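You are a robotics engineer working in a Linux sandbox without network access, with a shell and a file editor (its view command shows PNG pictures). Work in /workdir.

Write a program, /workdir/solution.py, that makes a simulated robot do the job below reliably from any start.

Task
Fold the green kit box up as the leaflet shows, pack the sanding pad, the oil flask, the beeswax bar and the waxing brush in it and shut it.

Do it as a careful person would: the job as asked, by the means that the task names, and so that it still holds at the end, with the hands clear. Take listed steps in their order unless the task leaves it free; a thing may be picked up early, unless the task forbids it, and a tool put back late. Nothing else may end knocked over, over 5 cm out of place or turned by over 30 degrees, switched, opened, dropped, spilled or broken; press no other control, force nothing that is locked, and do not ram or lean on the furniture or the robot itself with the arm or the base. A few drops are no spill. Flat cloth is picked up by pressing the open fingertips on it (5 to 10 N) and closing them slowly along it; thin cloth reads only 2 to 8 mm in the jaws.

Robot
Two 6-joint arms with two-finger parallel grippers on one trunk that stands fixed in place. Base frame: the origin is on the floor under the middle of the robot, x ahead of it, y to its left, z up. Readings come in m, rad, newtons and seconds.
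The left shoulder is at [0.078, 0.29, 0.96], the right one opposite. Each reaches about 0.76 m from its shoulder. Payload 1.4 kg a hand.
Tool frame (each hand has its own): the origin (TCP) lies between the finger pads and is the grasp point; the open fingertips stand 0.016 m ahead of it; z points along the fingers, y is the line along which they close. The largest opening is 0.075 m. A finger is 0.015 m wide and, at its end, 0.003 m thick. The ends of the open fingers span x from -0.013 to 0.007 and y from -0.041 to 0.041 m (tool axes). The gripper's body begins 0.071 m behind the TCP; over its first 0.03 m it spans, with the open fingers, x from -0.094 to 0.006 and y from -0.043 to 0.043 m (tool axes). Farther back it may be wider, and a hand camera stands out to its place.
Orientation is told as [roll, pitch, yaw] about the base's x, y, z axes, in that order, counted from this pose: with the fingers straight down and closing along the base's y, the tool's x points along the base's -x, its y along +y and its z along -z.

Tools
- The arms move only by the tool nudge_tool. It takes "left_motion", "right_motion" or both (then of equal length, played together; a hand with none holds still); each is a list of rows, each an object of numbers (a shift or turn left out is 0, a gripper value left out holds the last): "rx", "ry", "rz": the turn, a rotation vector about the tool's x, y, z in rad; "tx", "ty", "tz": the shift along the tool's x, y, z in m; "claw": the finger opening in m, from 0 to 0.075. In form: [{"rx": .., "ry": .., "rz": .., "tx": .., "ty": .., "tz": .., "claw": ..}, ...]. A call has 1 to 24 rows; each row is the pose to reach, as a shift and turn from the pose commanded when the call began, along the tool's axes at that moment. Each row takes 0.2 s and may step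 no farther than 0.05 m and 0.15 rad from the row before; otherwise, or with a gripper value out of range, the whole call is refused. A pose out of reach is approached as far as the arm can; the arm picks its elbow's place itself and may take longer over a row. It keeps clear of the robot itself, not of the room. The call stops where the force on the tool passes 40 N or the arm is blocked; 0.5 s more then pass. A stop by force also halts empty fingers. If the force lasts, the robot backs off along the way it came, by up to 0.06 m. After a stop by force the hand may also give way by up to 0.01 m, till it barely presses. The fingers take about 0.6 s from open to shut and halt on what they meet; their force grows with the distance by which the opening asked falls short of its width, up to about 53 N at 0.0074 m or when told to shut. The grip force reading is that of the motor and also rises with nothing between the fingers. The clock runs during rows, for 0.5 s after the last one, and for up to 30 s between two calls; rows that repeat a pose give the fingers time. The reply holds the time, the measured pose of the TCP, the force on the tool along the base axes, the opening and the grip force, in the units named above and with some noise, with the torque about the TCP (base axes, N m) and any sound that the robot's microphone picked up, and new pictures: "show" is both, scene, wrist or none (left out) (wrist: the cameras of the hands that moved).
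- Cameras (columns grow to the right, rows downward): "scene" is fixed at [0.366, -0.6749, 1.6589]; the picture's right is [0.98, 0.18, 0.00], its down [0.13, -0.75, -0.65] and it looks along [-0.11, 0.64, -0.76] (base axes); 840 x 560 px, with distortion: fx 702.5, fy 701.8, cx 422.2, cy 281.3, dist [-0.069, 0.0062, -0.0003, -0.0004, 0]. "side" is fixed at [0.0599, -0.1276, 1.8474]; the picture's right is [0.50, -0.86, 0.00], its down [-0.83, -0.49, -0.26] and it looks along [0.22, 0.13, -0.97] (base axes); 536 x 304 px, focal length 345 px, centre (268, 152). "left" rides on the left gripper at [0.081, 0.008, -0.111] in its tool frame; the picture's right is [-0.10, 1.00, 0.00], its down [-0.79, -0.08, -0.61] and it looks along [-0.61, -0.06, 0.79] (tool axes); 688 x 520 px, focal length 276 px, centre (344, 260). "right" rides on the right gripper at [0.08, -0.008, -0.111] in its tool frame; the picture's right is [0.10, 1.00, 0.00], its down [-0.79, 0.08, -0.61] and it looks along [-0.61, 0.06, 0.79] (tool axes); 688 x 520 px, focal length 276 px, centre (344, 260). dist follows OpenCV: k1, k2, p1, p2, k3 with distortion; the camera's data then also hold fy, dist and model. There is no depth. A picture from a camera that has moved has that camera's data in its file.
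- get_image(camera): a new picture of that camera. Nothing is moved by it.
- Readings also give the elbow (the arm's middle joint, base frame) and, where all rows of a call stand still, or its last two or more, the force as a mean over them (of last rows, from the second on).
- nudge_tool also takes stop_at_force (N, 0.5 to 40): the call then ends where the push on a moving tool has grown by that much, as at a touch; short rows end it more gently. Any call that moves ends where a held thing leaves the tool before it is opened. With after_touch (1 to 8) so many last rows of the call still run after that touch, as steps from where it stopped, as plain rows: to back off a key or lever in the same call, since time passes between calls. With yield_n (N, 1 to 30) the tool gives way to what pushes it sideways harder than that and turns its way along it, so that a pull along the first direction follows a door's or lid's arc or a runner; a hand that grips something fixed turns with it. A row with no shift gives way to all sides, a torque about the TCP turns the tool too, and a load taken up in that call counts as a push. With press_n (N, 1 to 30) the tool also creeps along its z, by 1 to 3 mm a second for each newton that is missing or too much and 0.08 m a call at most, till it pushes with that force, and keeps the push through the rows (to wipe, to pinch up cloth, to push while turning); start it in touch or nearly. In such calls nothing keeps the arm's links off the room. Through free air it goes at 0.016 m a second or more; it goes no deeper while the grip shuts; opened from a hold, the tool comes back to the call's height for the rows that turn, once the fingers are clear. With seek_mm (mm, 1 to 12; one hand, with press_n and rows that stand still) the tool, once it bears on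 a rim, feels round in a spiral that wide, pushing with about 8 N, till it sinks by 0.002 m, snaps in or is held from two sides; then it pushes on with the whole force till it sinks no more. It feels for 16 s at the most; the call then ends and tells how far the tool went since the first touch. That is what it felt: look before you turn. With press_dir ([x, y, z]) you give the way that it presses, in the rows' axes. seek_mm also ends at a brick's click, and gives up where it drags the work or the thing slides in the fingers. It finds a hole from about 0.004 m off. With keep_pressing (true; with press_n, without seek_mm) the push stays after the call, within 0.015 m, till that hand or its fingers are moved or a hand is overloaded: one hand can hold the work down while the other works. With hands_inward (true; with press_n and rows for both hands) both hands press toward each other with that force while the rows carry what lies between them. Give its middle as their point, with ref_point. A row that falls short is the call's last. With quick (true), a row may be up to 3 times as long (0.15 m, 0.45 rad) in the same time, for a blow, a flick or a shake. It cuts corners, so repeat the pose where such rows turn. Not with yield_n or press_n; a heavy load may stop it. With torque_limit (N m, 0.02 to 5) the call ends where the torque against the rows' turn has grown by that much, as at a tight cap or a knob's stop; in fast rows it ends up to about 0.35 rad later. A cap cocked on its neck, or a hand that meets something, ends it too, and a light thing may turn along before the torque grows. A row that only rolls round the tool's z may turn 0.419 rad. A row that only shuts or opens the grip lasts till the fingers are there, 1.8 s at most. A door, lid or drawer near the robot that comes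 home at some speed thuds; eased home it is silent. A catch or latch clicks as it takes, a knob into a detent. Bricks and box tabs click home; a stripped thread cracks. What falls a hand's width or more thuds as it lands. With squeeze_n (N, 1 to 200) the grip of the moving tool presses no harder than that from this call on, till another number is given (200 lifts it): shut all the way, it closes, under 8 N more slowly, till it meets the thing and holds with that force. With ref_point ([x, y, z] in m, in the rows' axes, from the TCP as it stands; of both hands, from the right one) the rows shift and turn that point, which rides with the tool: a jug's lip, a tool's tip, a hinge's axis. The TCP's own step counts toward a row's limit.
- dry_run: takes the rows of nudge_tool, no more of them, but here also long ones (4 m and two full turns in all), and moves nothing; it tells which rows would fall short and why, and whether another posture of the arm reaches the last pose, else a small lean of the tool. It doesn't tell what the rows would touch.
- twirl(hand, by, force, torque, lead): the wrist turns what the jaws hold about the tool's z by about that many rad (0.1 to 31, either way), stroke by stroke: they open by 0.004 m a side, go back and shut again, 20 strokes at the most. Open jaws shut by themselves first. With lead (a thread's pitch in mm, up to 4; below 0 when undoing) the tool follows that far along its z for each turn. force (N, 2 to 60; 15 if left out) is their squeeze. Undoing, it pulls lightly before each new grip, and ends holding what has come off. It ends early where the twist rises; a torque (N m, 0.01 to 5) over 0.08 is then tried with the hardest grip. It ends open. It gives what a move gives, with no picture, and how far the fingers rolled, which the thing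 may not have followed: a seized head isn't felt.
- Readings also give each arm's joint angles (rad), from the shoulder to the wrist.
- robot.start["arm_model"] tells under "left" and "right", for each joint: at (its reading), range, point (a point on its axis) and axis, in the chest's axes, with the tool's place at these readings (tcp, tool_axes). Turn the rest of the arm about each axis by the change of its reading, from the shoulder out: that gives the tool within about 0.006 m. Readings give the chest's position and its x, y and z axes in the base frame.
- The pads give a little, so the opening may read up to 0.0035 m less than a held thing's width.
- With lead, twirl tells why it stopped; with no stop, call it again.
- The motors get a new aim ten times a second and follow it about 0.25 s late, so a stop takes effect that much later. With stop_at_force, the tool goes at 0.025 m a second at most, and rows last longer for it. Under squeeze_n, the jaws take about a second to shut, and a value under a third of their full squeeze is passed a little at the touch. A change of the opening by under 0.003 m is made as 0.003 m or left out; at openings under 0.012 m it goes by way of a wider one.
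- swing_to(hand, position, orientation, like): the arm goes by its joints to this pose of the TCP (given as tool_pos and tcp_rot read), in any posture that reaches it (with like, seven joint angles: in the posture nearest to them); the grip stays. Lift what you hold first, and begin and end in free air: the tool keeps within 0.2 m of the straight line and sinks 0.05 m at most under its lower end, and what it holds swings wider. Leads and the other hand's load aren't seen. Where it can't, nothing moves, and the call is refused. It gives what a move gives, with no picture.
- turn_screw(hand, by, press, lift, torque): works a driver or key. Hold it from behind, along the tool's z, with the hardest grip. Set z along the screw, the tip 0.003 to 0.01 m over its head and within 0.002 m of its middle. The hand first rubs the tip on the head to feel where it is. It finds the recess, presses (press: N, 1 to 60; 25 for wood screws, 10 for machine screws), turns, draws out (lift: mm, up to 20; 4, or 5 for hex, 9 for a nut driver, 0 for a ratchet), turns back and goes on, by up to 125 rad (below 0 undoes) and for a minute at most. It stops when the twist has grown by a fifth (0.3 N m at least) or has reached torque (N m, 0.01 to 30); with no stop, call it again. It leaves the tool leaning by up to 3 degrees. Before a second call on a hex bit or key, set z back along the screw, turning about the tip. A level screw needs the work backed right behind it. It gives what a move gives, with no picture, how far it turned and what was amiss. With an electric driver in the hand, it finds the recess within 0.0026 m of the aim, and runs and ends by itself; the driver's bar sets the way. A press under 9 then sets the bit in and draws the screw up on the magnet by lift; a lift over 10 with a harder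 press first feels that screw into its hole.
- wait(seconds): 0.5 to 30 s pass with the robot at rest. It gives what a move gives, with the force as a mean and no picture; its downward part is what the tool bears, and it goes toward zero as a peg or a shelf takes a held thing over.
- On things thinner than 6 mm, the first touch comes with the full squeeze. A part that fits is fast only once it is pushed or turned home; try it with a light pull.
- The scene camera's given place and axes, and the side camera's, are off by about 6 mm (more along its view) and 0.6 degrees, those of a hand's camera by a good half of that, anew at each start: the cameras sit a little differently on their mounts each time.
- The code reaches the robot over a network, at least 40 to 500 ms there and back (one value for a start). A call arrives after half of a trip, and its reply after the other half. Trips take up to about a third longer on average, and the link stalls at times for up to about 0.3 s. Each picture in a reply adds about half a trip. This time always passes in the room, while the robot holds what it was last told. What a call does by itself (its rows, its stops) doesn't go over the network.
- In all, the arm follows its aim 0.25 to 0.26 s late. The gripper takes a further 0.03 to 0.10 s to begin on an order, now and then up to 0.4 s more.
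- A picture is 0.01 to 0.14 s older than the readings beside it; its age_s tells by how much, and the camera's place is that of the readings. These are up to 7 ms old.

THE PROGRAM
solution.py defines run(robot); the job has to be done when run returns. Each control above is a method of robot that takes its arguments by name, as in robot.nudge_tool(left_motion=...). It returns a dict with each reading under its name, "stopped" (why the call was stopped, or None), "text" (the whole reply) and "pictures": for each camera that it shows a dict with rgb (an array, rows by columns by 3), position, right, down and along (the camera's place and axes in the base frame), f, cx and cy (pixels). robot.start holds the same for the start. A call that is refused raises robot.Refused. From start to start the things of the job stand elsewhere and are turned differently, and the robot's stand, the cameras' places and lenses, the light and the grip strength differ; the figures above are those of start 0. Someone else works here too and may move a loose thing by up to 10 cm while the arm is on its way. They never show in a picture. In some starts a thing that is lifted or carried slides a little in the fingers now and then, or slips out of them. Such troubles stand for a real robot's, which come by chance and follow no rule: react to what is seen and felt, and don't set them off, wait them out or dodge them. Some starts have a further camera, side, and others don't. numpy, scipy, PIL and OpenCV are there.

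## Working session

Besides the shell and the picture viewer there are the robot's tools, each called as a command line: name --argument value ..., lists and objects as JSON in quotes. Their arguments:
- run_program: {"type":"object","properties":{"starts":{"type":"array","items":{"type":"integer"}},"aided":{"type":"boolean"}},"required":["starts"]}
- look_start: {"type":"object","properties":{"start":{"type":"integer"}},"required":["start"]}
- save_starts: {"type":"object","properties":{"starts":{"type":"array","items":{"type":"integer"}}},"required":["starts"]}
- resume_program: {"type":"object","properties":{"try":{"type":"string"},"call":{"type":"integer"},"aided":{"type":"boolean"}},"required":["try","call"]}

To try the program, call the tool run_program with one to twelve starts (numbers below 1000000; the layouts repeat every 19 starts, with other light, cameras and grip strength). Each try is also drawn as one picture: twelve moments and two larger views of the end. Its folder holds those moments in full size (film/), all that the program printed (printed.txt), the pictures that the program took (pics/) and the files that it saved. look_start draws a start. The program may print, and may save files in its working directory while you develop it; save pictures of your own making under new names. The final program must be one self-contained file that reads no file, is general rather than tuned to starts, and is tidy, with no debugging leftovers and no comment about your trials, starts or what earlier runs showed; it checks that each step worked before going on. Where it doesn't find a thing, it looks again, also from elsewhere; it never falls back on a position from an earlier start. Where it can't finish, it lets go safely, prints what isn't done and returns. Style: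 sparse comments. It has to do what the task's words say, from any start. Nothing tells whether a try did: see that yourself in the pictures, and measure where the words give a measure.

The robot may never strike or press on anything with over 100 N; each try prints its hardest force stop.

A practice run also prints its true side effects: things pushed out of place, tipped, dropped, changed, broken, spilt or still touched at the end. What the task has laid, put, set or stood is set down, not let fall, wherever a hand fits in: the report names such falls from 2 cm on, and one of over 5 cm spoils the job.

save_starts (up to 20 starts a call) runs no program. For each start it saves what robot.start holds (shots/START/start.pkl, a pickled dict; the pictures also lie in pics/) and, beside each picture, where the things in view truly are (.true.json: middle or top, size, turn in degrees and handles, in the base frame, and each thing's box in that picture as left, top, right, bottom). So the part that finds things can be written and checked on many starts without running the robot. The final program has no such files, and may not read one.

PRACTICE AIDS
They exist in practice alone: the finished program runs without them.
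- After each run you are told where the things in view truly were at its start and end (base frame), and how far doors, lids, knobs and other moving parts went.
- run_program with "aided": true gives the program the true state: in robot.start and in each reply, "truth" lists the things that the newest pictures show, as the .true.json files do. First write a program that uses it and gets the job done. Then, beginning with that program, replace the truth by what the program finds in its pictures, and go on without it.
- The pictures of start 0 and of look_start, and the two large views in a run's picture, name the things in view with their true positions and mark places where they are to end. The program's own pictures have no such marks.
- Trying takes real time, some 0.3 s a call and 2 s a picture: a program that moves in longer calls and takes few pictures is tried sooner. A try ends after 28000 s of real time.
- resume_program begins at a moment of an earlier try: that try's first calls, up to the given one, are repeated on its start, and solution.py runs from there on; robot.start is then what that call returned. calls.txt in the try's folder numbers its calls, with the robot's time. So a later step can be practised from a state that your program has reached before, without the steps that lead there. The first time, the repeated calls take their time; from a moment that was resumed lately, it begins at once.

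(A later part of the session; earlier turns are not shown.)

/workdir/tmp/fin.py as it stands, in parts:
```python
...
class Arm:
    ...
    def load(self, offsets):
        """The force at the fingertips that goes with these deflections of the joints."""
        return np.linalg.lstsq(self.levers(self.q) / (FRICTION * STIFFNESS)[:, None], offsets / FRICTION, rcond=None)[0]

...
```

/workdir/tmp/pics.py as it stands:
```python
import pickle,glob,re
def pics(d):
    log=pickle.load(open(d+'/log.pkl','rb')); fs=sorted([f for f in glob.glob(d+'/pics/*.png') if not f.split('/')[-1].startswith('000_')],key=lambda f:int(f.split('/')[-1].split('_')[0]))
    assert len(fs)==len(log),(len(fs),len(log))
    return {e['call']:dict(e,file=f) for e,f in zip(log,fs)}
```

```bash
cd /workdir; grep -v "^   [0-9]" runs/057_start137/log.txt | grep -n "" | sed -n '183,$p' | cut -c1-200 | head -90
```

```text
183:  643 look right 0.92 [ 0.4 -0.2  0.7] 
184:=> 664 fw=90 wt=85 iw=94 bw=5 fl=56 ls=89 lw=97 lfe=90 lbe=85 rs=89 rw=93 rfe=90 rbe=84 | 0.440 0.276 -173 tilt 5 || m 19 v0 fl:60/56 
185:=> 670 fw=90 wt=85 iw=94 bw=6 fl=56 ls=89 lw=97 lfe=90 lbe=85 rs=89 rw=93 rfe=90 rbe=84 | 0.440 0.276 -173 || m 37 v0 pose [-18.1  -3.4] -0.7  
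186:=> 673 fw=90 wt=85 iw=94 bw=6 fl=56 ls=89 lw=97 lfe=90 lbe=85 rs=89 rw=93 rfe=90 rbe=84 | 0.440 0.276 -173 || m 15 v0 pose [-18.5  -2.9] -0.8  
187:=> 676 fw=90 wt=85 iw=94 bw=6 fl=56 ls=89 lw=97 lfe=90 lbe=85 rs=89 rw=93 rfe=90 rbe=84 | 0.440 0.276 -173 || m 7 v0 pose [-17.6  -2.5] -0.8  
188:MARK folded 676 t 1202.8 fw=90 wt=85 iw=94 bw=6 fl=56 ls=89 lw=97 lfe=90 lbe=85 rs=89 rw=93 rfe=90 rbe=84 | 0.440 0.276 -173
189:  677 see r
190:  679 see r pad [1. 2.] 2 flask [-2. -1.] 1 brush [-3.  2.] -1
191:  682 see l bar [1. 0.] 2
192:l carry beeswax bar (180, 0, 0) [-40.  22.] (180, 0) cost -0.0
193:  TRAVEL left cost 16
194:  687 see l bar [-0. -0.] -0
195:  690 see l bar [-0. -1.] -0
196:  grip 43 25.4
197:  TRAVEL left cost 16
198:  slip -2 fit 0.61 [-16.4 -69.8   9.2]
199:  700 look scene side 0.05 pose [-9.9 61.6] -0.8 
200:  711 see l bar [19. 62.] 1
201:l carry oil flask (180, -22, 0) [40. 22.] (180, 0) cost 0.6
202:  716 see l flask [-64.   6.] 0
203:  719 see l
204:  grip 35 26.8
205:  slip 0 fit -0.17 [-19.7 -56.1  13.4]
206:  729 look scene side 0.14 pose [-11.6  56.4] -1.2 
207:  740 see l flask [1. 1.] 2
208:GOAL [390.  188.1] 0.0 fw=90 wt=83 iw=96 bw=8 fl=56 ls=89 lw=97 lfe=90 lbe=84 rs=89 rw=93 rfe=90 rbe=84 | 0.444 0.116 -171
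209:l shift the box ('front wall', 0, 0, -1) cost 0.0 reach 0.0 {}
210:  742 look left 0.98 [ 1.6 -0.5 -0.7] pose [-18.7  -3.2] -0.5 
211:  751 look scene left 0.96 [ 1.5  1.6 -0.5] pose [-18.6  -3.7] -0.2 wt:85/81
212:  752 see l
213:  755 see r pad [ 1. -1.] 1
214:r carry waxing brush (0, -30, 0) [-40. -31.] (0, 0) cost 2.5
215:  760 see r brush [-0. -1.] -1
216:  763 see r brush [ 0. -1.] 0
217:  grip 27 27.9
218:  slip -0 fit 0.57 [-0.9 -0.4  8.5]
219:  779 see r
220:r carry sanding pad (0, -22, 0) [ 40. -31.] (0, 13) cost 5.1
221:  784 see r pad [ 0. -3.] -1
222:  787 see r pad [-1. -3.] -2
223:  grip 38 25.6
224:  slip -0 fit 0.71 [ 0.2  0.3 10.1]
225:  803 see r pad [-2.  1.] -1
226:  806 see l pad [0. 1.] -1 flask [-0.  1.] 2 brush [-0. -0.] -2
227:MARK packed 806 t 1386.5 fw=90 wt=81 iw=98 bw=8 fl=56 ls=89 lw=97 lfe=90 lbe=84 rs=89 rw=93 rfe=90 rbe=84 | 0.407 0.190 -180
228:ITEMS ('pad', array([ 41., -31.,  12.])) ('flask', array([44., 26., 12.])) ('bar', array([-25.,  93.,   9.])) ('brush', array([-42., -30.,  12.]))
229:=> 808 fw=90 wt=81 iw=98 bw=8 fl=56 ls=89 lw=97 lfe=90 lbe=84 rs=89 rw=93 rfe=90 rbe=84 | 0.407 0.190 -180 || m 8 v0 pose [-18.3  -2.7] 0.0 wt:85/81 
230:=> 810 fw=90 wt=81 iw=98 bw=8 fl=56 ls=89 lw=97 lfe=90 lbe=84 rs=89 rw=93 rfe=90 rbe=84 | 0.407 0.190 -180 || m 5 v0 pose [-18.2  -2.7] -0.0 wt:85/81 
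231:r shut the lid (0, 50, -15, 180, 23) cost 1.1 reach 0.0 {'arm': -38}
232:l tuck (0, 45, 0, 0) cost 0.1
233:l hold ('wall top', (0.018, 0), np.float64(74.9821144991325), 40, 0) cost 0.8
234:  813 look left 0.94 [ 0.2 -0.9  0.3] pose [-17.9  -2.8] 0.0 wt:85/81
235:  817 look right 0.82 [-0.1  1.1 -0. ] pose [-18.1  -3.5] 0.1 wt:85/81
236:  840 look scene left 0.85 [-0.  -2.6  0.2] pose [-18.5  -3.6] -1.0 wt:85/81 fl:54/49 lbe:85/90 rbe:84/90
237:  843 look scene left 0.88 [-0.8 -2.3  0.2] pose [-19.2  -2. ] -1.8 wt:85/81 fl:54/49 lbe:85/90 rbe:84/90
238:  852 look scene left 0.71 [-0.4  1.   0.3] pose [-18.9  -3.7] -0.6 wt:85/81 bw:88/84 li:58/65 fl:113/106 lbe:85/89 rbe:84/89
239:  SWING left None
240:  SWING right None
241:=> 878 fw=90 wt=81 iw=98 bw=88 li=95 fl=85 ls=90 lw=96 lfe=90 lbe=90 rs=90 rw=92 rfe=90 rbe=90 | 0.408 0.192 -179 || m 0 v0 pose [-18.4  -3.7] -1.8 wt:85/81 lbe:85/90 rbe:84/90 
242:MARK shut 878 t 1488.6 fw=90 wt=81 iw=98 bw=88 li=95 fl=85 ls=90 lw=96 lfe=90 lbe=90 rs=90 rw=92 rfe=90 rbe=90 | 0.408 0.192 -179
243:ITEMS ('pad', array([ 40., -31.,  12.])) ('flask', array([44., 26., 12.])) ('bar', array([-24.,  93.,   9.])) ('brush', array([-43., -29.,  12.]))
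244:END 878 1488.6 fw=90 wt=81 iw=98 bw=88 li=95 fl=85 ls=90 lw=96 lfe=90 lbe=90 rs=90 rw=92 rfe=90 rbe=90 | 0.408 0.192 -179
```

```bash
cd /workdir; grep -v "^   [0-9]" runs/057_start136/log.txt | grep -v "holder .* tip err" | grep -n "" | cut -c1-210 | tail -105
```

```text
42:l fold the left side ((0.03, 5, 0, 180), ('base', (0, -0.05), -116, 38, 90)) cost 4.2 reach 0.3 {}
43:  166 look left 0.87 [ 0.3 -1.2 -0.4] pose [-9.6 -6. ] -0.3 
44:=> 198 wt=5 iw=16 ls=80 rs=82 rfe=-10 rbe=-10 | 0.425 0.101 -179 || m 15 v2 pose [-10.6  -4.8] -0.1  
45:l fold the left side ((0.055, -5, 0, 180), None) cost -1.5 reach 0.2 {}
46:  200 look left 1.00 [ 1.4  0.1 -0.3] pose [-11.3  -5.6] 0.0 
47:=> 225 wt=5 iw=16 ls=85 lfe=-9 lbe=-9 rs=82 rfe=-10 rbe=-10 | 0.425 0.101 -179 || m 15 v2 pose [-10.3  -5. ] 0.0  
48:MARK sides 225 t 378.5 wt=5 iw=16 ls=85 lfe=-9 lbe=-9 rs=82 rfe=-10 rbe=-10 | 0.425 0.101 -179
49:l fold the right front ear ((0.047, 'left', 14, 0, 0, 0, -1), None) cost -2.5 reach 0.0 {}
50:  227 look left 0.99 [ 1.6 -0.7  0. ] 
51:=> 242 wt=5 iw=16 ls=85 lfe=-9 lbe=-9 rs=82 rfe=83 rbe=-10 | 0.425 0.101 -179 || m 15 v1  
52:l fold the left front ear ((0.047, 'left', 0, 0, 0, 0, -1), None) cost -3.0 reach 0.0 {}
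53:  244 look left 0.99 [-0.3  1.  -0.5] 
54:  STOPPED stopped in row 4 (left hand): the held thing left the tool; the commanded pose is now the measured one
55:  STOP call 253 left rows 12 q [-17.   59.7  58.4  64.9  -2.7 -74.5] last [-16.8  59.6  60.   63.7  -2.7 -12.1]
56:=> 261 wt=5 iw=16 ls=84 lfe=84 lbe=-9 rs=82 rfe=83 rbe=-10 | 0.425 0.102 -179 || m 12 v1  
57:MARK frontears 261 t 444.4 wt=5 iw=16 ls=84 lfe=84 lbe=-9 rs=82 rfe=83 rbe=-10 | 0.425 0.102 -179
58:ABORT AT 200
59:l fold the front wall (((0.055), -15, 0, 0, 28, 22), None) cost -1.8 reach 0.0 {'box': -6}
60:  263 look left 0.99 [ 0.5 -1.3 -0.3] pose [-10.6  -4.6] 0.3 
61:SETBACK SABOTAGE
62:  SWING left None
63:  SWING right None
64:=> 303 fw=50 wt=9 iw=51 ls=83 lfe=84 lbe=-9 rs=82 rfe=83 rbe=-10 | 0.425 0.101 -179 || m 8 v1 pose [-10.9  -4.4] 0.1  
65:  306 look right 0.59 [ 0.3 -0.5 -0.5] pose [-10.9  -4.4] 0.1 
66:  308 look scene side 0.85 pose [-9.8 -5. ] 0.1 
67:l fold the front wall (((0.055), -15, 0, 0, 28, 22), ('base', (0, -0.03), -94, 38, 135)) cost 1.4 reach 0.0 {'box': -6}
68:  312 look left 0.96 [ 0.6  0.8 -0.3] pose [-10.2  -5.3] 0.0 
69:MARK rolled 338 t 549.5 fw=81 wt=2 iw=115 ls=87 lfe=89 lbe=-9 rs=92 rfe=104 rbe=-10 | 0.426 0.098 -178
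70:SETBACK the front wall has not come between the jaws
71:  SWING left None
72:  SWING right None
73:=> 350 fw=51 wt=2 iw=69 ls=85 lfe=84 lbe=-9 rs=83 rfe=83 rbe=-10 | 0.426 0.099 -178 || m 8 v1 pose [-10.7  -4.3] -0.0 wt:8/2 iw:63/69 
74:  353 look right 0.67 [-0.4  0.5  0.1] pose [-10.5  -5.1] -0.3 wt:8/2 iw:63/69
75:l fold the front wall (((0.055), -15, 0, 0, 28, 22), ('base', (0, -0.03), -94, 38, 135)) cost 1.9 reach 0.0 {'box': -6}
76:  357 look left 0.98 [ 0.3  0.7 -0.1] pose [-10.8  -5.7] -0.3 wt:8/2 iw:64/69
77:  STOPPED stopped in row 1 (left hand): the force on the tool passed its limit at 40 N (the readings are from after the stop); the commanded pose is now the measured one
78:  STOP call 376 left rows 1 q [-20.6  30.5 107.   38.3   4.7 -20.7] last [-21.3  36.4 110.2  31.5   0.  -20. ]
79:  STOPPED stopped in row 1 (left hand): the held thing left the tool; the commanded pose is now the measured one
80:  STOP call 383 left rows 1 q [-26.1  39.  103.   39.3 -10.4 -25.7] last [-26.3  41.2 103.   37.9 -12.4 -25.7]
81:MARK rolled 386 t 625.6 fw=91 wt=57 iw=122 bw=2 ls=88 lfe=90 lbe=-9 rs=88 rfe=90 rbe=-10 | 0.426 0.098 -178 tilt 2
82:  STOPPED stopped in row 1 (left hand): the held thing left the tool; the commanded pose is now the measured one
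83:  STOP call 390 left rows 1 q [-20.1  53.   82.4  61.5   3.2 -17.5] last [-20.8  54.3  83.6  63.1   5.2 -17.8]
84:  SOUND ['heard: click, click']
85:MARK tray 400 t 644.6 fw=90 wt=87 iw=92 ls=89 lfe=90 lbe=-9 rs=89 rfe=90 rbe=-10 | 0.426 0.098 -178
86:GOAL [427.5 138.3] 0.0 fw=90 wt=87 iw=92 ls=89 lfe=90 lbe=-9 rs=89 rfe=90 rbe=-10 | 0.426 0.098 -178
87:l shift the box ('front wall', 0, 0, -1) cost 0.0 reach 0.0 {}
88:  405 look left 1.00 [ 0.1  0.5 -0.5] pose [-10.8  -5. ] -0.4 
89:  414 look scene left 0.96 [-3.9  0.4 -0.5] pose [-9.5 -4.7] -0.1 
90:MARK square2 414 t 665.0 fw=90 wt=85 iw=94 ls=89 lfe=90 lbe=-9 rs=89 rfe=90 rbe=-10 | 0.441 0.143 -180
91:  416 look right 0.85 [ 0.6  1.7 -0.4] pose [-9.7 -6.1] -0.2 
92:l fold the right back ear ((0.047, 'left', 0, 0, 0, 0, 1), ('lid', (0.09, 0), -109, 38, 135)) cost 0.0 reach 0.0 {}
93:  420 look left 0.92 [ 0.7  0.1 -0.6] 
94:=> 434 fw=90 wt=85 iw=94 ls=89 lfe=90 lbe=-9 rs=89 rfe=90 rbe=84 | 0.441 0.143 -180 || m 6 v1  
95:l fold the left back ear ((0.047, 'left', 14, 10, 0, 15, 1), None) cost 2.4 reach 0.0 {}
96:  436 look left 0.96 [ 0.6  0.1 -0.2] 
97:=> 448 fw=90 wt=85 iw=94 ls=90 lfe=90 lbe=80 rs=89 rfe=90 rbe=84 | 0.441 0.143 -180 || m 10 v0  
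98:MARK backears 448 t 726.6 fw=90 wt=85 iw=94 ls=90 lfe=90 lbe=80 rs=89 rfe=90 rbe=84 | 0.441 0.143 -180
99:  452 look left 0.86 [ 2.   0.5 -0.7] pose [-10.3  -5.2] 0.0 
100:r lift the left wing ((0, -15, 0, 50), ('base', (0, -0.03), 173, 38, 180)) cost 2.4 reach 0.3 {}
101:  457 look right 0.94 [-0.7 -0.5  0.2] pose [-10.1  -4.3] 0.2 
102:  STOPPED stopped in row 7 (right hand): the arm was blocked (hand on something outside); the commanded pose is now the measured one
103:  STOP call 464 right rows 7 q [ 20.5  45.1 115.5 -27.   -2.6 106.5] last [ 21.6  48.3 118.4 -13.6  -4.5 103.6]
104:  STOPPED stopped in row 3 (right hand): the arm was blocked (hand on something outside); the commanded pose is now the measured one
105:  STOP call 466 right rows 3 q [ 19.9  44.5 115.5 -28.8  -2.1 106.5] last [ 19.8  47.9 117.5 -17.   -1.3 104.9]
106:SETBACK stopped in row 3 (right hand): the arm was blocked (hand on something outside); the commanded pose is now the measured one
107:  SWING left None
108:  SWING right None
109:=> 476 fw=90 wt=85 iw=94 ls=90 lw=18 lfe=90 lbe=80 rs=89 rfe=90 rbe=84 | 0.444 0.143 180 || m 21 v0 pose [-10.9  -6.3] -0.6  
110:  478 look left 0.83 [ 0.5 -0.5 -0.4] pose [-10.6  -5.8] -0.5 
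111:r lift the right wing ((0, 0, 0, 43), ('base', (0, -0.03), 153, 38, 180)) cost 0.8 reach 0.0 {}
112:  482 look right 0.89 [-0.6 -2.7 -0.6] pose [-9.2 -3.3] -0.6 
113:  STOPPED stopped in row 1 (left hand): the force on the tool passed its limit at 40 N (the readings are from after the stop); the commanded pose is now the measured one
114:  STOP call 488 right rows 1 q [ 44.4  39.7 104.8  32.8   0.3 -43.1] last [ 43.2  41.2 104.6  27.5   2.1 -44.8]
115:=> 495 fw=90 wt=85 iw=95 ls=90 lw=18 lfe=90 lbe=80 rs=89 rfe=90 rbe=84 | 0.446 0.144 -178 || m 13 v0 pose [-9.5 -4.9] -0.6  
116:r lift the right wing ((0, 8, 0, 43), None) cost -2.2 reach 0.0 {}
117:  497 look right 0.88 [ 0.3 -1.6 -0.8] pose [-9.2 -4. ] -0.4 
118:=> 508 fw=90 wt=85 iw=95 ls=90 lw=18 lfe=90 lbe=80 rs=89 rw=4 rfe=90 rbe=84 | 0.447 0.144 -178 || m 15 v0 pose [-9.7 -4.7] -0.1  
119:r lift the right wing ((0.015, 15, 0, 50), None) cost -1.3 reach 0.1 {}
120:  510 look right 0.91 [ 0.8  0.1 -0.3] pose [-10.2  -5. ] 0.1 
121:  STOPPED stopped in row 7 (right hand): the force on the tool passed its limit at 40 N (the readings are from after the stop); the commanded pose is now the measured one
122:  STOP call 517 right rows 7 q [ 26.1  71.2  50.7  88.5 -32.5 -66.9] last [ 25.3  76.2  46.8  83.9 -30.  -71.1]
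123:  STOPPED stopped in row 2 (right hand): the force on the tool passed its limit at 45 N (the readings are from after the stop); the commanded pose is now the measured one
124:  STOP call 519 right rows 2 q [ 26.8  70.6  50.5  88.3 -31.9 -63.1] last [ 27.   76.3  47.6  87.9 -30.4 -69.8]
125:SETBACK stopped in row 2 (right hand): the force on the tool passed its limit at 45 N (the readings are from after the stop); the commanded pose is now the measured one
126:  SWING left None
127:  SWING right None
128:  SWING left None
129:  SWING right None
130:=> 548 fw=90 wt=84 iw=95 ls=90 lw=18 lfe=90 lbe=80 rs=89 rw=10 rfe=90 rbe=83 | 0.454 0.162 -167 || m 23 v2 pose [-11.7  -3.3] -0.5  
131:  550 look left 0.87 [ 0.9  1.5 -0.7] pose [-11.4  -4.5] -0.3 
132:r lift the flap ((-0.048, -8, 180, 50), ('base', (0, -0.03), 176, 38, 180)) cost 1.3 reach 0.1 {}
133:  554 look right 0.93 [-0.8  0.5 -0.3] pose [-9.8 -4.9] -0.6 
134:=> 565 fw=90 wt=84 iw=95 fl=17 ls=90 lw=18 lfe=90 lbe=80 rs=89 rw=10 rfe=90 rbe=83 | 0.454 0.162 -167 || m 15 v0 pose [-10.5  -4.3] -0.6  
135:  570 look left 0.79 [ 0.4  0.2 -0.4] pose [-11.2  -4.4] -0.5 
136:r raise the back wall ((-0.03, 36, -15, -40, 0, 1), ('base', (0, -0.03), 116, 38, 180)) cost 1.0 reach 0.0 {}
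137:  574 look right 0.78 [-1.3  0.2 -0.1] pose [-11.3  -4.3] -0.2 
138:=> 590 fw=90 wt=83 iw=96 bw=14 li=11 fl=16 ls=89 lw=18 lfe=90 lbe=80 rs=89 rw=10 rfe=90 rbe=84 | 0.454 0.160 -168 || m 8 v0 pose [-9.6 -3.7] -0.6  
139:MARK back 590 t 1002.5 fw=90 wt=83 iw=96 bw=14 li=11 fl=16 ls=89 lw=18 lfe=90 lbe=80 rs=89 rw=10 rfe=90 rbe=84 | 0.454 0.160 -168
140:  594 look right 0.85 [0.2 0.6 0. ] pose [-10.9  -3.6] -0.5 
141:l fold the left wing ((0, 25, 30, 90), ('lid', (0.02, -0.03), -121, 38, 90)) cost 13.3 reach 0.6 {'arm': -3}
142:  599 look left 0.14 [ 0.4 -0.7 -0.2] li:11/5
143:  601 look scene side 0.81 bw:14/11 li:10/5
144:=> 635 fw=90 wt=83 iw=96 bw=11 li=5 fl=15 ls=89 lw=26 lfe=90 lbe=80 rs=89 rw=10 rfe=90 rbe=83 | 0.455 0.157 -168 tilt 15 || m 9 v2 bw:14/11 li:10/5 lw:0/26 BADEST
145:TROUBLE no way to lift the left wing
146:END 635 1075.3 fw=90 wt=83 iw=96 bw=11 li=5 fl=15 ls=89 lw=26 lfe=90 lbe=80 rs=89 rw=10 rfe=90 rbe=83 | 0.455 0.157 -168 tilt 15
```

```bash
cd /workdir; awk '/MARK folded/,/752 see/' runs/057_start137/log.txt | cut -c1-200; cat tmp/it.py | head -30; ls runs/057_start137/pics | awk -F_ '$1>=680 && $1<=745' | grep png | tr '\n' ' '
```

```text
MARK folded 676 t 1202.8 fw=90 wt=85 iw=94 bw=6 fl=56 ls=89 lw=97 lfe=90 lbe=85 rs=89 rw=93 rfe=90 rbe=84 | 0.440 0.276 -173
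  677 see r
  679 see r pad [1. 2.] 2 flask [-2. -1.] 1 brush [-3.  2.] -1
  682 see l bar [1. 0.] 2
l carry beeswax bar (180, 0, 0) [-40.  22.] (180, 0) cost -0.0
  TRAVEL left cost 16
  687 see l bar [-0. -0.] -0
   688 l  err [-1.9  1.4 -1.3] load [-0.1 -0.3  1.6] w 56/56 g 0 fw=90 wt=85 iw=94 bw=6 fl=56 ls=89 lw=97 lfe=90 lbe=85 rs=89 rw=93 rfe=90 rbe=84 | 0.440 0.277 -173
   689 l  err [-0.9  1.1 -0.9] load [ 0.  -0.2  1.4] w 56/56 g 0 fw=90 wt=85 iw=94 bw=6 fl=56 ls=89 lw=97 lfe=90 lbe=85 rs=89 rw=93 rfe=90 rbe=84 | 0.440 0.278 -173
  690 see l bar [-0. -1.] -0
   691 l  err [0.1 0.5 0.8] load [-0.3 -0.2  1.5] w 56/56 g 0 fw=90 wt=85 iw=94 bw=6 fl=56 ls=89 lw=97 lfe=90 lbe=85 rs=89 rw=93 rfe=90 rbe=84 | 0.440 0.278 -174
   692 l  err [-4.3 -2.1 -1.5] load [ 0.4 -0.1  1.5] w 56/56 g 0 fw=90 wt=85 iw=94 bw=6 fl=56 ls=89 lw=97 lfe=90 lbe=85 rs=89 rw=93 rfe=90 rbe=84 | 0.440 0.278 -174
   693 l  err [-3.4 -1.3  0.4] load [ 0.8 -0.1  0.9] w 56/56 g 0 fw=90 wt=85 iw=94 bw=6 fl=56 ls=89 lw=97 lfe=90 lbe=85 rs=89 rw=93 rfe=90 rbe=84 | 0.440 0.278 -174
   693 l  err [-3.4 -1.3  0.4] load [ 0.8 -0.1  0.9] w 56/56 g 0 fw=90 wt=85 iw=94 bw=6 fl=56 ls=89 lw=97 lfe=90 lbe=85 rs=89 rw=93 rfe=90 rbe=84 | 0.440 0.278 -174
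  grip 43 25.4
  TRAVEL left cost 16
  slip -2 fit 0.61 [-16.4 -69.8   9.2]
  700 look scene side 0.05 pose [-9.9 61.6] -0.8 
   704 l  err [-2.1  0.2 -4.3] load [0.2 0.4 2.3] w 43/-1 g 26 fw=90 wt=85 iw=96 bw=7 fl=56 ls=89 lw=97 lfe=90 lbe=85 rs=89 rw=93 rfe=90 rbe=84 | 0.441 0.107 -172 tilt 1
   705 l  err [-2.2 -0.3 -0.8] load [0.6 0.2 1.5] w 43/-1 g 26 fw=90 wt=85 iw=96 bw=7 fl=56 ls=89 lw=97 lfe=90 lbe=85 rs=89 rw=93 rfe=90 rbe=84 | 0.441 0.107 -172 tilt 1
   706 l  err [-0.7 -1.  -0.9] load [0.4 0.4 2.1] w 43/-1 g 26 fw=90 wt=85 iw=96 bw=7 fl=56 ls=89 lw=97 lfe=90 lbe=85 rs=89 rw=93 rfe=90 rbe=84 | 0.443 0.107 -172
   707 l  err [-0.4 -1.4  0.1] load [0.2 0.5 2.4] w 43/-1 g 25 fw=90 wt=85 iw=96 bw=7 fl=56 ls=89 lw=97 lfe=90 lbe=85 rs=89 rw=93 rfe=90 rbe=84 | 0.444 0.108 -172
   708 l  err [-0.5  4.  -0.1] load [ 0.3 -0.1  1.9] w 43/-1 g 26 fw=90 wt=85 iw=96 bw=7 fl=56 ls=89 lw=97 lfe=90 lbe=85 rs=89 rw=93 rfe=90 rbe=84 | 0.444 0.113 -171 tilt 1
   708 l  err [-0.5  4.  -0.1] load [ 0.3 -0.1  1.9] w 43/-1 g 26 fw=90 wt=85 iw=96 bw=7 fl=56 ls=89 lw=97 lfe=90 lbe=85 rs=89 rw=93 rfe=90 rbe=84 | 0.444 0.113 -171 tilt 1
  711 see l bar [19. 62.] 1
l carry oil flask (180, -22, 0) [40. 22.] (180, 0) cost 0.6
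  716 see l flask [-64.   6.] 0
   717 l  err [-3.9 -0.4 -0.6] load [-0.2  1.2  1.2] w 58/58 g 0 fw=90 wt=83 iw=96 bw=8 fl=56 ls=89 lw=97 lfe=90 lbe=84 rs=89 rw=93 rfe=90 rbe=84 | 0.444 0.113 -171
   718 l  err [4.2 3.  1.1] load [-0.1 -0.2 -0.3] w 58/58 g 0 fw=90 wt=83 iw=96 bw=8 fl=56 ls=89 lw=97 lfe=90 lbe=84 rs=89 rw=93 rfe=90 rbe=84 | 0.444 0.113 -171
  719 see l
   720 l  err [-1.4 -1.5  1.1] load [ 0.2  0.2 -0.1] w 58/58 g 0 fw=90 wt=83 iw=96 bw=8 fl=56 ls=89 lw=97 lfe=90 lbe=84 rs=89 rw=93 rfe=90 rbe=84 | 0.444 0.113 -171
   721 l  err [-2.7 -0.8 -0.5] load [ 0.4  0.  -0.1] w 58/58 g 0 fw=90 wt=83 iw=96 bw=8 fl=56 ls=89 lw=97 lfe=90 lbe=84 rs=89 rw=93 rfe=90 rbe=84 | 0.444 0.113 -171
   722 l  err [-1.4 -0.3 -1.9] load [ 0.2 -0.1  0.1] w 58/58 g 0 fw=90 wt=83 iw=96 bw=8 fl=56 ls=89 lw=97 lfe=90 lbe=84 rs=89 rw=93 rfe=90 rbe=84 | 0.444 0.114 -171 tilt 1
   722 l  err [-1.4 -0.3 -1.9] load [ 0.2 -0.1  0.1] w 58/58 g 0 fw=90 wt=83 iw=96 bw=8 fl=56 ls=89 lw=97 lfe=90 lbe=84 rs=89 rw=93 rfe=90 rbe=84 | 0.444 0.114 -171 tilt 1
  grip 35 26.8
  slip 0 fit -0.17 [-19.7 -56.1  13.4]
  729 look scene side 0.14 pose [-11.6  56.4] -1.2 
   733 l  err [-2.5 -0.8 -3.3] load [-0.3  0.4  1. ] w 35/-1 g 27 fw=90 wt=83 iw=96 bw=8 fl=56 ls=89 lw=97 lfe=90 lbe=84 rs=89 rw=93 rfe=90 rbe=84 | 0.444 0.116 -171
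   734 l  err [-2.2 -0.7 -0.6] load [0.2 0.2 0.5] w 35/-1 g 26 fw=90 wt=83 iw=96 bw=8 fl=56 ls=89 lw=97 lfe=90 lbe=84 rs=89 rw=93 rfe=90 rbe=84 | 0.444 0.116 -171
   735 l  err [-0.9  0.2 -2.4] load [-0.4  0.3  1.7] w 35/-1 g 27 fw=90 wt=83 iw=96 bw=8 fl=56 ls=89 lw=97 lfe=90 lbe=84 rs=89 rw=93 rfe=90 rbe=84 | 0.444 0.116 -171
   736 l  err [0.9 1.1 0.6] load [-0.3  0.2  1.4] w 35/-1 g 27 fw=90 wt=83 iw=96 bw=8 fl=56 ls=89 lw=97 lfe=90 lbe=84 rs=89 rw=93 rfe=90 rbe=84 | 0.444 0.116 -171
   737 l  err [0.1 2.2 0.3] load [-0.6  0.2  1.4] w 35/-1 g 27 fw=90 wt=83 iw=96 bw=8 fl=56 ls=89 lw=97 lfe=90 lbe=84 rs=89 rw=93 rfe=90 rbe=84 | 0.444 0.116 -171
   737 l  err [0.1 2.2 0.3] load [-0.6  0.2  1.4] w 35/-1 g 27 fw=90 wt=83 iw=96 bw=8 fl=56 ls=89 lw=97 lfe=90 lbe=84 rs=89 rw=93 rfe=90 rbe=84 | 0.444 0.116 -171
  740 see l flask [1. 1.] 2
GOAL [390.  188.1] 0.0 fw=90 wt=83 iw=96 bw=8 fl=56 ls=89 lw=97 lfe=90 lbe=84 rs=89 rw=93 rfe=90 rbe=84 | 0.444 0.116 -171
l shift the box ('front wall', 0, 0, -1) cost 0.0 reach 0.0 {}
  742 look left 0.98 [ 1.6 -0.5 -0.7] pose [-18.7  -3.2] -0.5 
   743 l  err [-1.3  0.1 -1.2] load [0.  0.  0.4] w 32/-1 g 0 fw=90 wt=83 iw=96 bw=8 fl=56 ls=89 lw=97 lfe=90 lbe=84 rs=89 rw=93 rfe=90 rbe=84 | 0.444 0.116 -171
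   744 l  err [-0.4 -0.4  1.4] load [-0.4  0.2  0.7] w 32/32 g 0 fw=90 wt=83 iw=96 bw=8 fl=56 ls=89 lw=97 lfe=90 lbe=84 rs=89 rw=93 rfe=90 rbe=84 | 0.444 0.116 -171
   745 l  err [-3.9  1.3 -2.2] load [0.  0.2 1.6] w 32/32 g 0 fw=90 wt=83 iw=96 bw=8 fl=56 ls=89 lw=97 lfe=90 lbe=84 rs=89 rw=93 rfe=90 rbe=84 | 0.444 0.116 -171
   748 l  err [ 2.  -0.7  1.2] load [-0.4  0.2  1.2] w 9/0 g 57 fw=90 wt=83 iw=98 bw=8 fl=56 ls=89 lw=97 lfe=90 lbe=84 rs=89 rw=93 rfe=90 rbe=84 | 0.407 0.190 -180
   748 l  err [ 2.  -0.7  1.2] load [-0.4  0.2  1.2] w 9/0 g 57 fw=90 wt=83 iw=98 bw=8 fl=56 ls=89 lw=97 lfe=90 lbe=84 rs=89 rw=93 rfe=90 rbe=84 | 0.407 0.190 -180
  751 look scene left 0.96 [ 1.5  1.6 -0.5] pose [-18.6  -3.7] -0.2 wt:85/81
  752 see l
import pickle,numpy as np,sys
np.set_printoptions(precision=3,suppress=True,linewidth=170)
d=sys.argv[1]; rec,_=pickle.load(open('/workdir/runs/'+d+'/record.pkl','rb')); last={}
for r in rec:
    for x in r['reply'].get('truth') or []:
        if x['name'] in sys.argv[2:]:
            c=np.r_[x['centre'][:2],x['yaw'],x.get('tilt') or 0]; k=x['name']
            if k not in last or np.abs((c-last[k][1])*[1,1,.002,.001]).max()>0.008: print(k,last.get(k,(0,))[0],'->',r['call'],c); last[k]=[r['call'],c]
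            last[k][0]=r['call']
682_right.png 683_scene.png 686_right.png 706_right.png 707_scene.png 712_right.png 713_scene.png 715_right.png 716_scene.png 718_right.png 719_scene.png 720_right.png 722_right.png 725_left.png 727_left.png 728_scene.png 729_side.png 730_left.png 733_left.png 741_left.png 742_scene.png 743_side.png 744_scene.png 745_side.png 
```

```bash
cd /workdir; cat src/rig.py
```

```text
# ---------------------------------------------------------------- moving
HOPELESS = 60


class Trouble(Exception):
    pass


class Setback(Trouble):
    pass


class Step:
    """A pose of the hand, with its opening, the force that it pushes with, and the box as it then stands.

    Where the work can give way in one direction only, that is its normal, and load is the force expected along it.
    The fingers may touch the work for the exempt length from their tips; the rest should keep some more room if spare is given.
    """

    def __init__(self, T, claw=None, push=np.zeros(3), point=(0, 0, TIP_Z), box=None, normal=None, load=0.0, exempt=0.05, spare=0.0):
        self.T, self.claw, self.push, self.point, self.box = T, claw, push, point, box
        self.normal, self.load, self.exempt, self.spare = normal, load, exempt, spare


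def tip_of(T):
    return apply(T, (0, 0, TIP_Z))


def stand_gap(spheres):
    return gaps_to_block(spheres[:-5], np.eye(4), (-0.3, -0.5, 0), (0.15, 0.5, 0.89)).min() - 0.026


def pierces(box, poses, width):
    """Whether a finger goes through the card on its way along the poses."""
    tips = np.array([apply(T, [(0.002, side * width / 2, z) for side in (1, -1) for z in (TIP_Z, -0.01, -0.04)]) for T in poses])
    return first_hit(box, tips[:-1].reshape(-1, 3), tips[1:].reshape(-1, 3), -1).min() < 1


def other(hand):
    return HANDS[hand == 'left']


class Rig:
    def __init__(self, robot):
        self.robot, self.reply = robot, robot.start
        self.arms = {hand: Arm(hand, robot.start) for hand in HANDS}
        self.sight = Sight(self.arms, robot.start['pictures'])
        self.leaflet = frame(p=(2, 0, 0))
        self.edge = self.span = self.carrying = self.wanted = None
        self.items = {}
        self.clicks = self.slack = 0
        self.holder = self.holding = self.held = None
        self.worker, self.tries = 'right', 0
        self.dice = np.random.default_rng(0)

    def note(self, reply):
        self.reply = reply
        for arm in self.arms.values():
            arm.read(reply)
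        self.clicks += reply['text'].count('click')

    @property
    def box(self):
        return self.sight.box

    def pictures(self, *cameras):
        out = []
        for name in cameras:
            if name in HANDS or name in self.sight.mounts:
                data = self.robot.get_image(camera=name)['pictures'][name]
                if name in HANDS:
                    self.arms[name].q = ik(name, cam_pose(data) @ inv(self.arms[name].mount))[0]
                out.append(self.sight.prepare(name, data))
                if name in HANDS and name != self.holder:
                    self.sight.drift(name)
                    self.sight.see_fingers(out[-1])
        return out

    def look(self, *cameras):
        """Brings the estimate up to date; False if the box isn't seen where it should be."""
        return max(self.sight.fit(picture) for picture in self.pictures(*cameras)) > 0.6

    def send(self, paths, rest=0, again=3, may_stop=False, **options):
        """Plays the steps of one or both hands; after a harmless stop it takes them up again. False if it may stop, and did."""
        if not all(self.arms[hand].reaches(step.T) for hand, path in paths.items() for step in path):
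            raise Setback('a pose is out of reach')
        rows, origins, first = [], [], {hand: self.arms[hand].cmd for hand in paths}
        last = first
        for i in range(max(map(len, paths.values())) + rest):
            steps = {hand: path[min(i, len(path) - 1)] for hand, path in paths.items()}
            goal = {hand: self.arms[hand].command(step) for hand, step in steps.items()}
            parts = max(len(line(last[hand], goal[hand], 0.048, 0.145)) for hand in paths)
            rows += [{hand: (between(last[hand], goal[hand], (j + 1) / parts), steps[hand].claw) for hand in paths} for j in range(parts)]
            last, origins = goal, origins + [i] * parts
        for k in range(0, len(rows), 24):
            motions = {hand + '_motion': self.arms[hand].rows([row[hand] for row in rows[k:k + 24]]) for hand in paths}
            try:
                reply = self.robot.nudge_tool(**motions, **options)
            except self.robot.Refused as why:
                for arm in self.arms.values():
                    arm.resync(self.reply)
                raise Setback(why)
            self.note(reply)
            if reply['stopped']:
                for arm in self.arms.values():
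                    arm.resync(reply)
                stop = re.search(r'row (\d+) \((\w+) hand\): (the held thing left)?', reply['stopped'])
                harmless = again and stop and (stop[3] and not self.carrying or stop[2] == self.holder and again > 2)
                if not (harmless or may_stop):
                    self.holder = None
                    raise Setback(reply['stopped'])
                if self.holder and self.holder not in paths:
                    self.hold_again()
                if not harmless:
                    return False
                done = origins[min(k + int(stop[1]), len(rows)) - 1]
                return self.send({hand: path[done:] or path[-1:] for hand, path in paths.items()}, max(rest, 1), again - 1, may_stop, **options)
            short = re.search(r'(\w+) hand out of reach.*?row (\d+).*?short by ([\d.]+) m and ([\d.]+) rad', reply['text'])
            if short:
                end, by = k + int(short[2]) - 1, float(short[3]) + 0.2 * float(short[4])
                for hand in paths:
                    A, B = rows[end - 1][hand][0] if end else first[hand], rows[end][hand][0]
                    whole = np.linalg.norm(B[:3, 3] - A[:3, 3]) + 0.2 * np.linalg.norm(logm(A[:3, :3].T @ B[:3, :3]))
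                    self.arms[hand].cmd = between(B, A, min(1.0, by / (whole + 1e-9)) * (hand == short[1]))
                if by > 0.03 or not again or short[1] == self.holder:
                    raise Setback(f'the {short[1]} hand fell short of a pose')
                self.reset(short[1])
                left = {hand: path[origins[end] + 1:] for hand, path in paths.items() if path[origins[end] + 1:]}
                return not left or self.send(left, rest, again - 1, may_stop, **options)
        for hand in paths:
            if np.linalg.norm(tip_of(self.arms[hand].pose) - tip_of(self.arms[hand].goal)) > 0.04:
                raise Setback(f'the {hand} hand did not go where it was told')
        return True

    def hold_again(self):
        """A stop takes the push off both hands. Where the holder is stopped in pressing again, it presses less."""
        step = self.holding
        for share in (1, 0.9, 0.75, 0.6):
            if self.send({self.holder: [Step(step.T, 0.0, step.push * share * part, step.point) for part in (0.4, 0.75, 1)]}, again=0, may_stop=True):
                self.holding = Step(step.T, 0.0, step.push * share, step.point)
                return

    def reset(self, hand):
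        """Gives the arm's aim anew, as a pose in the room."""
        position, turned = self.reply[hand + '_tool_pos'], self.reply[hand + '_tcp_rot']
        try:
            reply = self.robot.swing_to(hand=hand, position=list(position), orientation=list(turned), like=list(self.reply[hand + '_joint angles']))
        except self.robot.Refused:
            return
        for name in HANDS if reply['stopped'] else [hand]:
            self.arms[name].resync(reply if reply['stopped'] else self.reply)
        self.note(reply)

    def withdraw(self, hand, by=0.04, claw=None, rise=1):
        """Draws the hand up and back."""
        T = self.arms[hand].goal
        way = unit(rise * EZ - T[:3, 2])
        self.send({hand: [Step(self.raised(hand, shifted(T, d * way), 0), claw) for d in np.arange(1, 4) * by / 3]})

    def rise(self, hand):
        """Lets go and lifts the hand straight up."""
        arm, self.carrying = self.arms[hand], None
        with suppress(Setback):
            self.send({hand: [Step(arm.goal, max(0.03, arm.width + 0.012))]}, rest=2, squeeze_n=200)
            self.ease(hand, [Step(self.raised(hand, arm.goal, height)) for height in (0.02, 0.04, 0.06, 0.08)], rows=2)
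        self.reset(hand)

    def clear(self):
        """Takes both hands away from the work, whatever they were at."""
        order = sorted(HANDS, key=lambda hand: hand == self.holder)
        self.holder, self.carrying, self.wanted, self.sight.tipped = None, None, None, False
        for hand in order:
            arm = self.arms[hand]
            arm.bias, arm.fade, arm.aim = np.zeros(6), np.zeros(6), arm.q
            with suppress(Setback):
                self.send({hand: [Step(arm.goal, arm.width + 0.012 if arm.width > 0.0008 else None)]}, rest=2, squeeze_n=200)
                self.withdraw(hand, 0.06)
        for hand in order:
            for _ in range(3):
                with suppress(Setback):
                    self.reset(hand)
                    self.travel(hand, home_pose(hand))
                    break

    def move(self, hand, T, claw=None, step=0.03, **options):
        self.send({hand: [Step(P, claw) for P in line(self.arms[hand].goal, T, step)]}, **options)

    def follow(self, hand, steps, limit=14.0, gain=0.7, patience=0, along=(), till=lambda: False, **options):
        """Goes step by step against a load, making up for what the soft joints fall short. With patience, a step that lags is repeated harder.

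        The other hand's steps may go along. It ends early once till holds.
        """
        arm = self.arms[hand]
        free, extra = arm.bias, 0.0
        for i, step in enumerate(steps):
            aim = apply(step.T, step.point)
            way = unit(aim - apply(arm.goal, step.point) + 1e-9) if step.normal is None else step.normal
            for left in range(patience, -1, -1):
                if step.normal is not None:
                    force = np.clip(0.7 * step.load + extra, 0, limit)
                    arm.bias = free + arm.yielding(arm.q, force * way, step.point)
                self.send({hand: [step], **({other(hand): [along[i]]} if along else {})}, **options)
                self.trace(hand, step)
                along and self.trace(other(hand), along[i])
                behind, give = (aim - apply(arm.pose, step.point)) @ way, arm.yielding(arm.q, way, step.point)
                more = gain * behind / (give ** 2 @ STIFFNESS)
                again = left and behind > 0.004
                boost = max(0.0, 0.8 - more) if again else 0.0
                if step.normal is None:
                    arm.bias = arm.bias + boost * give
                    again = arm.make_up(gain, limit) and again
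                else:
                    extra, again = force - 0.7 * step.load + more + boost, again and force < limit
                if not again:
                    break
            if till():
                return

    def trace(self, hand, step):
        pass

    def ease(self, hand, steps, rows=5, along=(), **options):
        """Goes through the steps while giving up what follow has made up. The other hand's steps may go along."""
        arm = self.arms[hand]
        arm.fade = arm.bias / rows
        self.send({hand: steps, **dict(along)}, max(0, rows - len(steps)), **options)
        arm.bias, arm.fade = np.zeros(6), np.zeros(6)

    # ------------------------------------------------------------ choosing how to hold the hand
    def spheres(self, hand):
        """Where the arm is, and where it is told to be."""
        arm = self.arms[hand]
        return arm_spheres(hand, arm.pose, arm.width, arm.q), arm_spheres(hand, arm.cmd, arm.width, ik(hand, arm.cmd)[0])

    def step_spheres(self, hand, step, q):
        arm = self.arms[hand]
        width = arm.width if step.claw is None else step.claw
        real, force = arm_spheres(hand, step.T, width, q), step.push + (0 if step.normal is None else step.load * step.normal)
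        if not force.any():
            return real, real, 0.0
        offsets = arm.yielding(q, force, step.point)
        overload = arm.overload(q, offsets)
        aim = q + offsets / max(1.0, overload)
        beyond = np.maximum(np.maximum(Q_LOW - aim, aim - Q_HIGH), 0).max()
        return real, arm_spheres(hand, fk(hand, aim), width, aim), (max(0, overload - 0.8) / 0.25) ** 2 + (beyond / 0.05) ** 2

    def swept(self, hand, steps):
        real, told, _ = zip(*(self.step_spheres(hand, step, self.arms[hand].joints_for(step.T)[0]) for step in steps))
        return np.vstack(real), np.vstack(told)

    def reach_cost(self, hand, T):
        q, short = self.arms[hand].joints_for(T)
        over = np.maximum(np.maximum(Q_LOW - q, q - Q_HIGH) + rad(12), 0) / rad(6)
        return (over ** 4).sum() + (max(0, short + 0.04) / 0.018) ** 4, q

    def room_cost(self, hand, step, q, rival, free=False):
        """How near the arm comes to the furniture, the work, the other arm and its own strength; free: the fingertips count too."""
        S, told, strain = self.step_spheres(hand, step, q)
        box = step.box or self.box
        want = np.clip(0.2 * SETBACK - 0.006, 0.015 if free else -1, 0.025)
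        near = (SETBACK > step.exempt) | free
        gaps = {'table': (S[:, 2] - S[:, 3] - TABLE - want)[near],
                'leaflet': self.leaflet_gaps(S) - np.maximum(want, 0.004) - 1.4 * step.spare * free,
                'stand': 2 * min(stand_gap(S), stand_gap(told) - 0.004),
                'box': (box.gaps(S) - want * 0.7 - step.spare)[near],
                'items': self.item_gaps(S) - np.maximum(want * 0.7, 0.002 if self.wanted else 0.006) - step.spare / 2}
        if rival:
            gaps['arm'] = min(gaps_between(S, rival[0]).min() - 0.016, gaps_between(told, rival[1]).min() - 0.026)
        if free and self.carrying and self.carrying[0] == hand:
            load = np.c_[apply(step.T, self.carrying[1]), np.full(len(self.carrying[1]), 0.015)]
            gaps['load'] = np.minimum(box.gaps(load), self.item_gaps(load)) - step.spare
        self.tight = {name: np.min(gap) for name, gap in gaps.items()}
        unease = sum((max(0, 1.1 * step.spare - np.min(gaps[name])) / 0.012) ** 2 for name in ('leaflet', 'box', 'load') if free and name in gaps)
        return strain + unease + sum((max(0, -np.min(gap)) / 0.006) ** 3 for gap in gaps.values())

    def leaflet_gaps(self, spheres):
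        return gaps_to_block(spheres, self.leaflet, (0, -0.212, 0), (0.05, 0.225, 0.31))

    def item_gaps(self, spheres):
        return np.min([np.ones(len(spheres))] + [gaps_to_block(spheres, F, ITEMS[name].low, ITEMS[name].high)
                                                 for name, F in self.items.items() if name != self.wanted], 0)

    def cost(self, hand, steps, rival, ceiling=np.inf, free=False):
        reach = [self.reach_cost(hand, step.T) for step in steps]
        worst = max(c for c, _ in reach) + sum(np.abs(a[1] - b[1]).max() > 2.5 for a, b in zip(reach, reach[1:])) * 100
        room = 0.0
        for step, (_, q) in zip(steps, reach):
            if worst + room >= ceiling:
                break
            room = max(room, self.room_cost(hand, step, q, rival, free))
        return worst + room

    def choose(self, hand, options, steps_of, rival=None, ceiling=HOPELESS, free=False):
        """Of (dislike, option) pairs, the option whose steps are best in reach and clear, and its cost."""
        best, pick = ceiling, None
        for dislike, option in sorted(options, key=lambda pair: pair[0]):
            if dislike >= best:
                break
            cost = dislike + self.cost(hand, steps_of(option), rival, best - dislike, free)
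            if cost < best:
                best, pick = cost, option
        return pick, best

    # ------------------------------------------------------------ through free air
    def joint_path(self, hand, poses):
        arm = self.arms[hand]
        qs = [arm.joints_for(T)[0] for T in poses]
        out = []
        for a, b in zip(qs, qs[1:]):
            count = int(np.abs(b - a).max() / 0.055) + 1
            out += [arm.true_pose(a + (b - a) * (i + 1) / count, np.zeros(6)) for i in range(count)]
        return out

    def raised(self, hand, T, height):
        """The pose lifted till the fingertips are that high over the table, drawn in as far as the reach needs."""
        T = shifted(T, EZ * max(0, TABLE + height - apply(T, (0, 0, TIP_Z))[2]))
        inward = unit((BASES[hand] - T[:3, 3]) * [1, 1, 0])
        for _ in range(12):
            q, short = self.arms[hand].joints_for(T)
            if short < -0.01:
                break
            T = shifted(T, 0.01 * inward)
        return self.arms[hand].true_pose(np.clip(q, Q_LOW + 0.04, Q_HIGH - 0.04), np.zeros(6))

    def route(self, hand, T, claw):
        """The clearest of some ways to the pose: out from where the hand is, over, and in."""
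        arm, rival = self.arms[hand], self.spheres(other(hand))
        here, best, opening = arm.goal, (np.inf, None), arm.width if claw is None else claw
        ways = [(height * 8 + 0.7 * by_home + 6 * (out + into), height, by_home, out, into)
                for height, by_home, out, into in product((0.08, 0.11, 0.145, 0.18, 0.23, 0.28), (0, 1, 2), (0, 0.05), (0, 0.05))]
        for dislike, height, by_home, out, into in sorted(ways):
            if dislike >= best[0] or best[0] < 2:
                break
            start, end = here @ frame(p=-out * EZ), T @ frame(p=-into * EZ)
            top, over = self.raised(hand, start, height), self.raised(hand, end, height)
            via = [self.raised(hand, home_pose(hand), height)] * (by_home == 2) + [self.raised(hand, between(top, over, 0.5) @ frame(p=-0.1 * EZ), height)] * (by_home == 1)
            legs = [self.joint_path(hand, poses) for poses in ([here] + line(here, start, 0.015) + line(start, top, 0.015), [top] + via + [over],
                                                               [over] + line(over, end, 0.015) + line(end, T, 0.015))]
            legs = [[Step(P, claw if i else None) for P in leg] for i, leg in enumerate(legs)]
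            path = [here] + [step.T for leg in legs for step in leg]
            dislike += 15 * (pierces(self.box, path[:len(legs[0]) + 1], arm.width) or pierces(self.box, path[len(legs[0]):], opening))
            cost = dislike
            for step in legs[1] + legs[0] + legs[2]:
                away = min(np.linalg.norm(tip_of(step.T) - tip_of(P)) for P in (here, T))
                step.spare = np.interp(away, (0.045, 0.1), (0, 0.016))
                room = self.room_cost(hand, step, arm.joints_for(step.T)[0], rival, away > 0.045) * (1 if away > 0.045 else 0.3)
                cost = max(cost, dislike + room + 1000 * (not arm.reaches(step.T)))
                if cost >= best[0]:
                    break
            else:
                best = cost, legs
        return best

    def park(self, hand):
        if np.linalg.norm(self.arms[hand].goal - home_pose(hand)) > 0.05:
            self.travel(hand, home_pose(hand))

    def travel(self, hand, T, claw=None):
        self.travel_cost, legs = self.route(hand, T, claw)
        steps = [Step(self.arms[hand].goal)]
        for leg, gap in zip(legs, (0.018, 0.03, 0.015)):
            for step in leg:
                if len(line(steps[-1].T, step.T, gap, 3.3 * gap)) > 1:
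                    steps.append(step)
            steps.append(leg[-1])
        self.send({hand: steps[1:] + [Step(T, claw)]})


def home_pose(hand):
    return frame(DOWN, (0.32, 0.41 if hand == 'left' else -0.38, TABLE + 0.19))
```

```bash
cd /workdir; python3 - <<'E'
import pickle,numpy as np
rec,_=pickle.load(open('runs/057_start137/record.pkl','rb'))
for r in rec:
    if 682<=r['call']<=712:
        t=r['reply'].get('truth') or []
        b=[x for x in t if 'box' in x['name']]
        bar=[x for x in t if 'bar' in x['name']]
        print(r['call'],r.get('tool',r.get('name')), r.get('args',{}).get('camera',''),[ (x['name'][:12],np.round(x['centre'],3).tolist(),x['yaw']) for x in b[:1]+bar], r['reply'].get('left_tool_pos'))
E
cat tmp/show.py
```

```text
683 None  [('green kit bo', [0.44, 0.277, 0.742], -173.0), ('beeswax bar', [0.405, 0.366, 0.749], -173.0)] [0.4029, 0.3697, 0.7977]
688 None  [('green kit bo', [0.44, 0.277, 0.741], -173.0), ('beeswax bar', [0.405, 0.367, 0.749], -173.0)] [0.4033, 0.3706, 0.7789]
689 None  [('green kit bo', [0.44, 0.278, 0.741], -173.0), ('beeswax bar', [0.405, 0.367, 0.749], -173.0)] [0.4048, 0.3691, 0.7793]
691 None  [('green kit bo', [0.44, 0.278, 0.741], -174.0), ('beeswax bar', [0.405, 0.367, 0.749], -174.0)] [0.4056, 0.3694, 0.7711]
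692 None  [('green kit bo', [0.44, 0.278, 0.741], -174.0), ('beeswax bar', [0.405, 0.367, 0.749], -174.0)] [0.4018, 0.3666, 0.7595]
693 None  [('green kit bo', [0.44, 0.278, 0.741], -174.0), ('beeswax bar', [0.405, 0.367, 0.749], -174.0)] [0.4023, 0.369, 0.7584]
694 None  [('green kit bo', [0.44, 0.282, 0.741], -174.0), ('beeswax bar', [0.405, 0.372, 0.749], -174.0)] [0.4053, 0.3706, 0.7577]
695 None  [('green kit bo', [0.44, 0.282, 0.741], -174.0), ('beeswax bar', [0.405, 0.372, 0.749], -174.0)] [0.4046, 0.3705, 0.7578]
696 None  [('green kit bo', [0.44, 0.284, 0.786], -174.0), ('beeswax bar', [0.405, 0.373, 0.794], -174.0)] [0.4047, 0.3713, 0.8042]
697 None  [('green kit bo', [0.432, 0.212, 0.824], -173.0), ('beeswax bar', [0.396, 0.301, 0.832], -174.0)] [0.3968, 0.2944, 0.8417]
703 None  [('green kit bo', [0.445, 0.106, 0.825], -172.0), ('beeswax bar', [0.407, 0.194, 0.834], -172.0)] [0.4077, 0.185, 0.843]
704 None  [('green kit bo', [0.441, 0.107, 0.795], -172.0), ('beeswax bar', [0.403, 0.195, 0.804], -172.0)] [0.4041, 0.1867, 0.8125]
705 None  [('green kit bo', [0.441, 0.107, 0.779], -172.0), ('beeswax bar', [0.403, 0.195, 0.787], -172.0)] [0.4043, 0.1864, 0.796]
706 None  [('green kit bo', [0.443, 0.107, 0.759], -172.0), ('beeswax bar', [0.405, 0.195, 0.767], -172.0)] [0.406, 0.1865, 0.7759]
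707 None  [('green kit bo', [0.444, 0.108, 0.749], -172.0), ('beeswax bar', [0.405, 0.196, 0.757], -172.0)] [0.4065, 0.187, 0.7657]
708 None  [('green kit bo', [0.444, 0.113, 0.744], -171.0), ('beeswax bar', [0.404, 0.2, 0.753], -171.0)] [0.4056, 0.1919, 0.7614]
709 None  [('green kit bo', [0.444, 0.113, 0.741], -171.0), ('beeswax bar', [0.404, 0.201, 0.749], -171.0)] [0.4054, 0.1877, 0.7617]
710 None  [('green kit bo', [0.444, 0.113, 0.741], -171.0), ('beeswax bar', [0.404, 0.201, 0.749], -171.0)] [0.4045, 0.185, 0.8243]
712 None  [('green kit bo', [0.444, 0.113, 0.741], -171.0), ('beeswax bar', [0.404, 0.201, 0.749], -171.0)] [0.3541, -0.18, 0.8108]
import sys,cv2,numpy as np
sys.path.insert(0,'/workdir/tmp')
from pics import pics
# show.py RUN cols scale call call ...
P=pics('/workdir/runs/'+sys.argv[1]); cols=int(sys.argv[2]); sc=float(sys.argv[3]); ims=[]
for c in sys.argv[4:]:
    c,*crop=c.split(':')
    im=cv2.imread(P[int(c)]['file'] if c.isdigit() else __import__('glob').glob(f'/workdir/runs/{sys.argv[1]}/film/{c[1:]}_*')[0])
    if crop: x0,y0,x1,y1=map(int,crop[0].split(',')); im=im[y0:y1,x0:x1]
    im=cv2.resize(im,(int(688*sc),int(520*sc)),interpolation=cv2.INTER_AREA if im.shape[1]>688*sc else cv2.INTER_CUBIC)
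    im=(255*(im/255.)**0.8).astype('u1'); cv2.putText(im,c,(3,14),0,0.5,(0,255,255),1); ims.append(im)
while len(ims)%cols: ims.append(np.zeros_like(ims[0]))
cv2.imwrite('/workdir/tmp/a.png',np.vstack([np.hstack(ims[k:k+cols]) for k in range(0,len(ims),cols)]))
```

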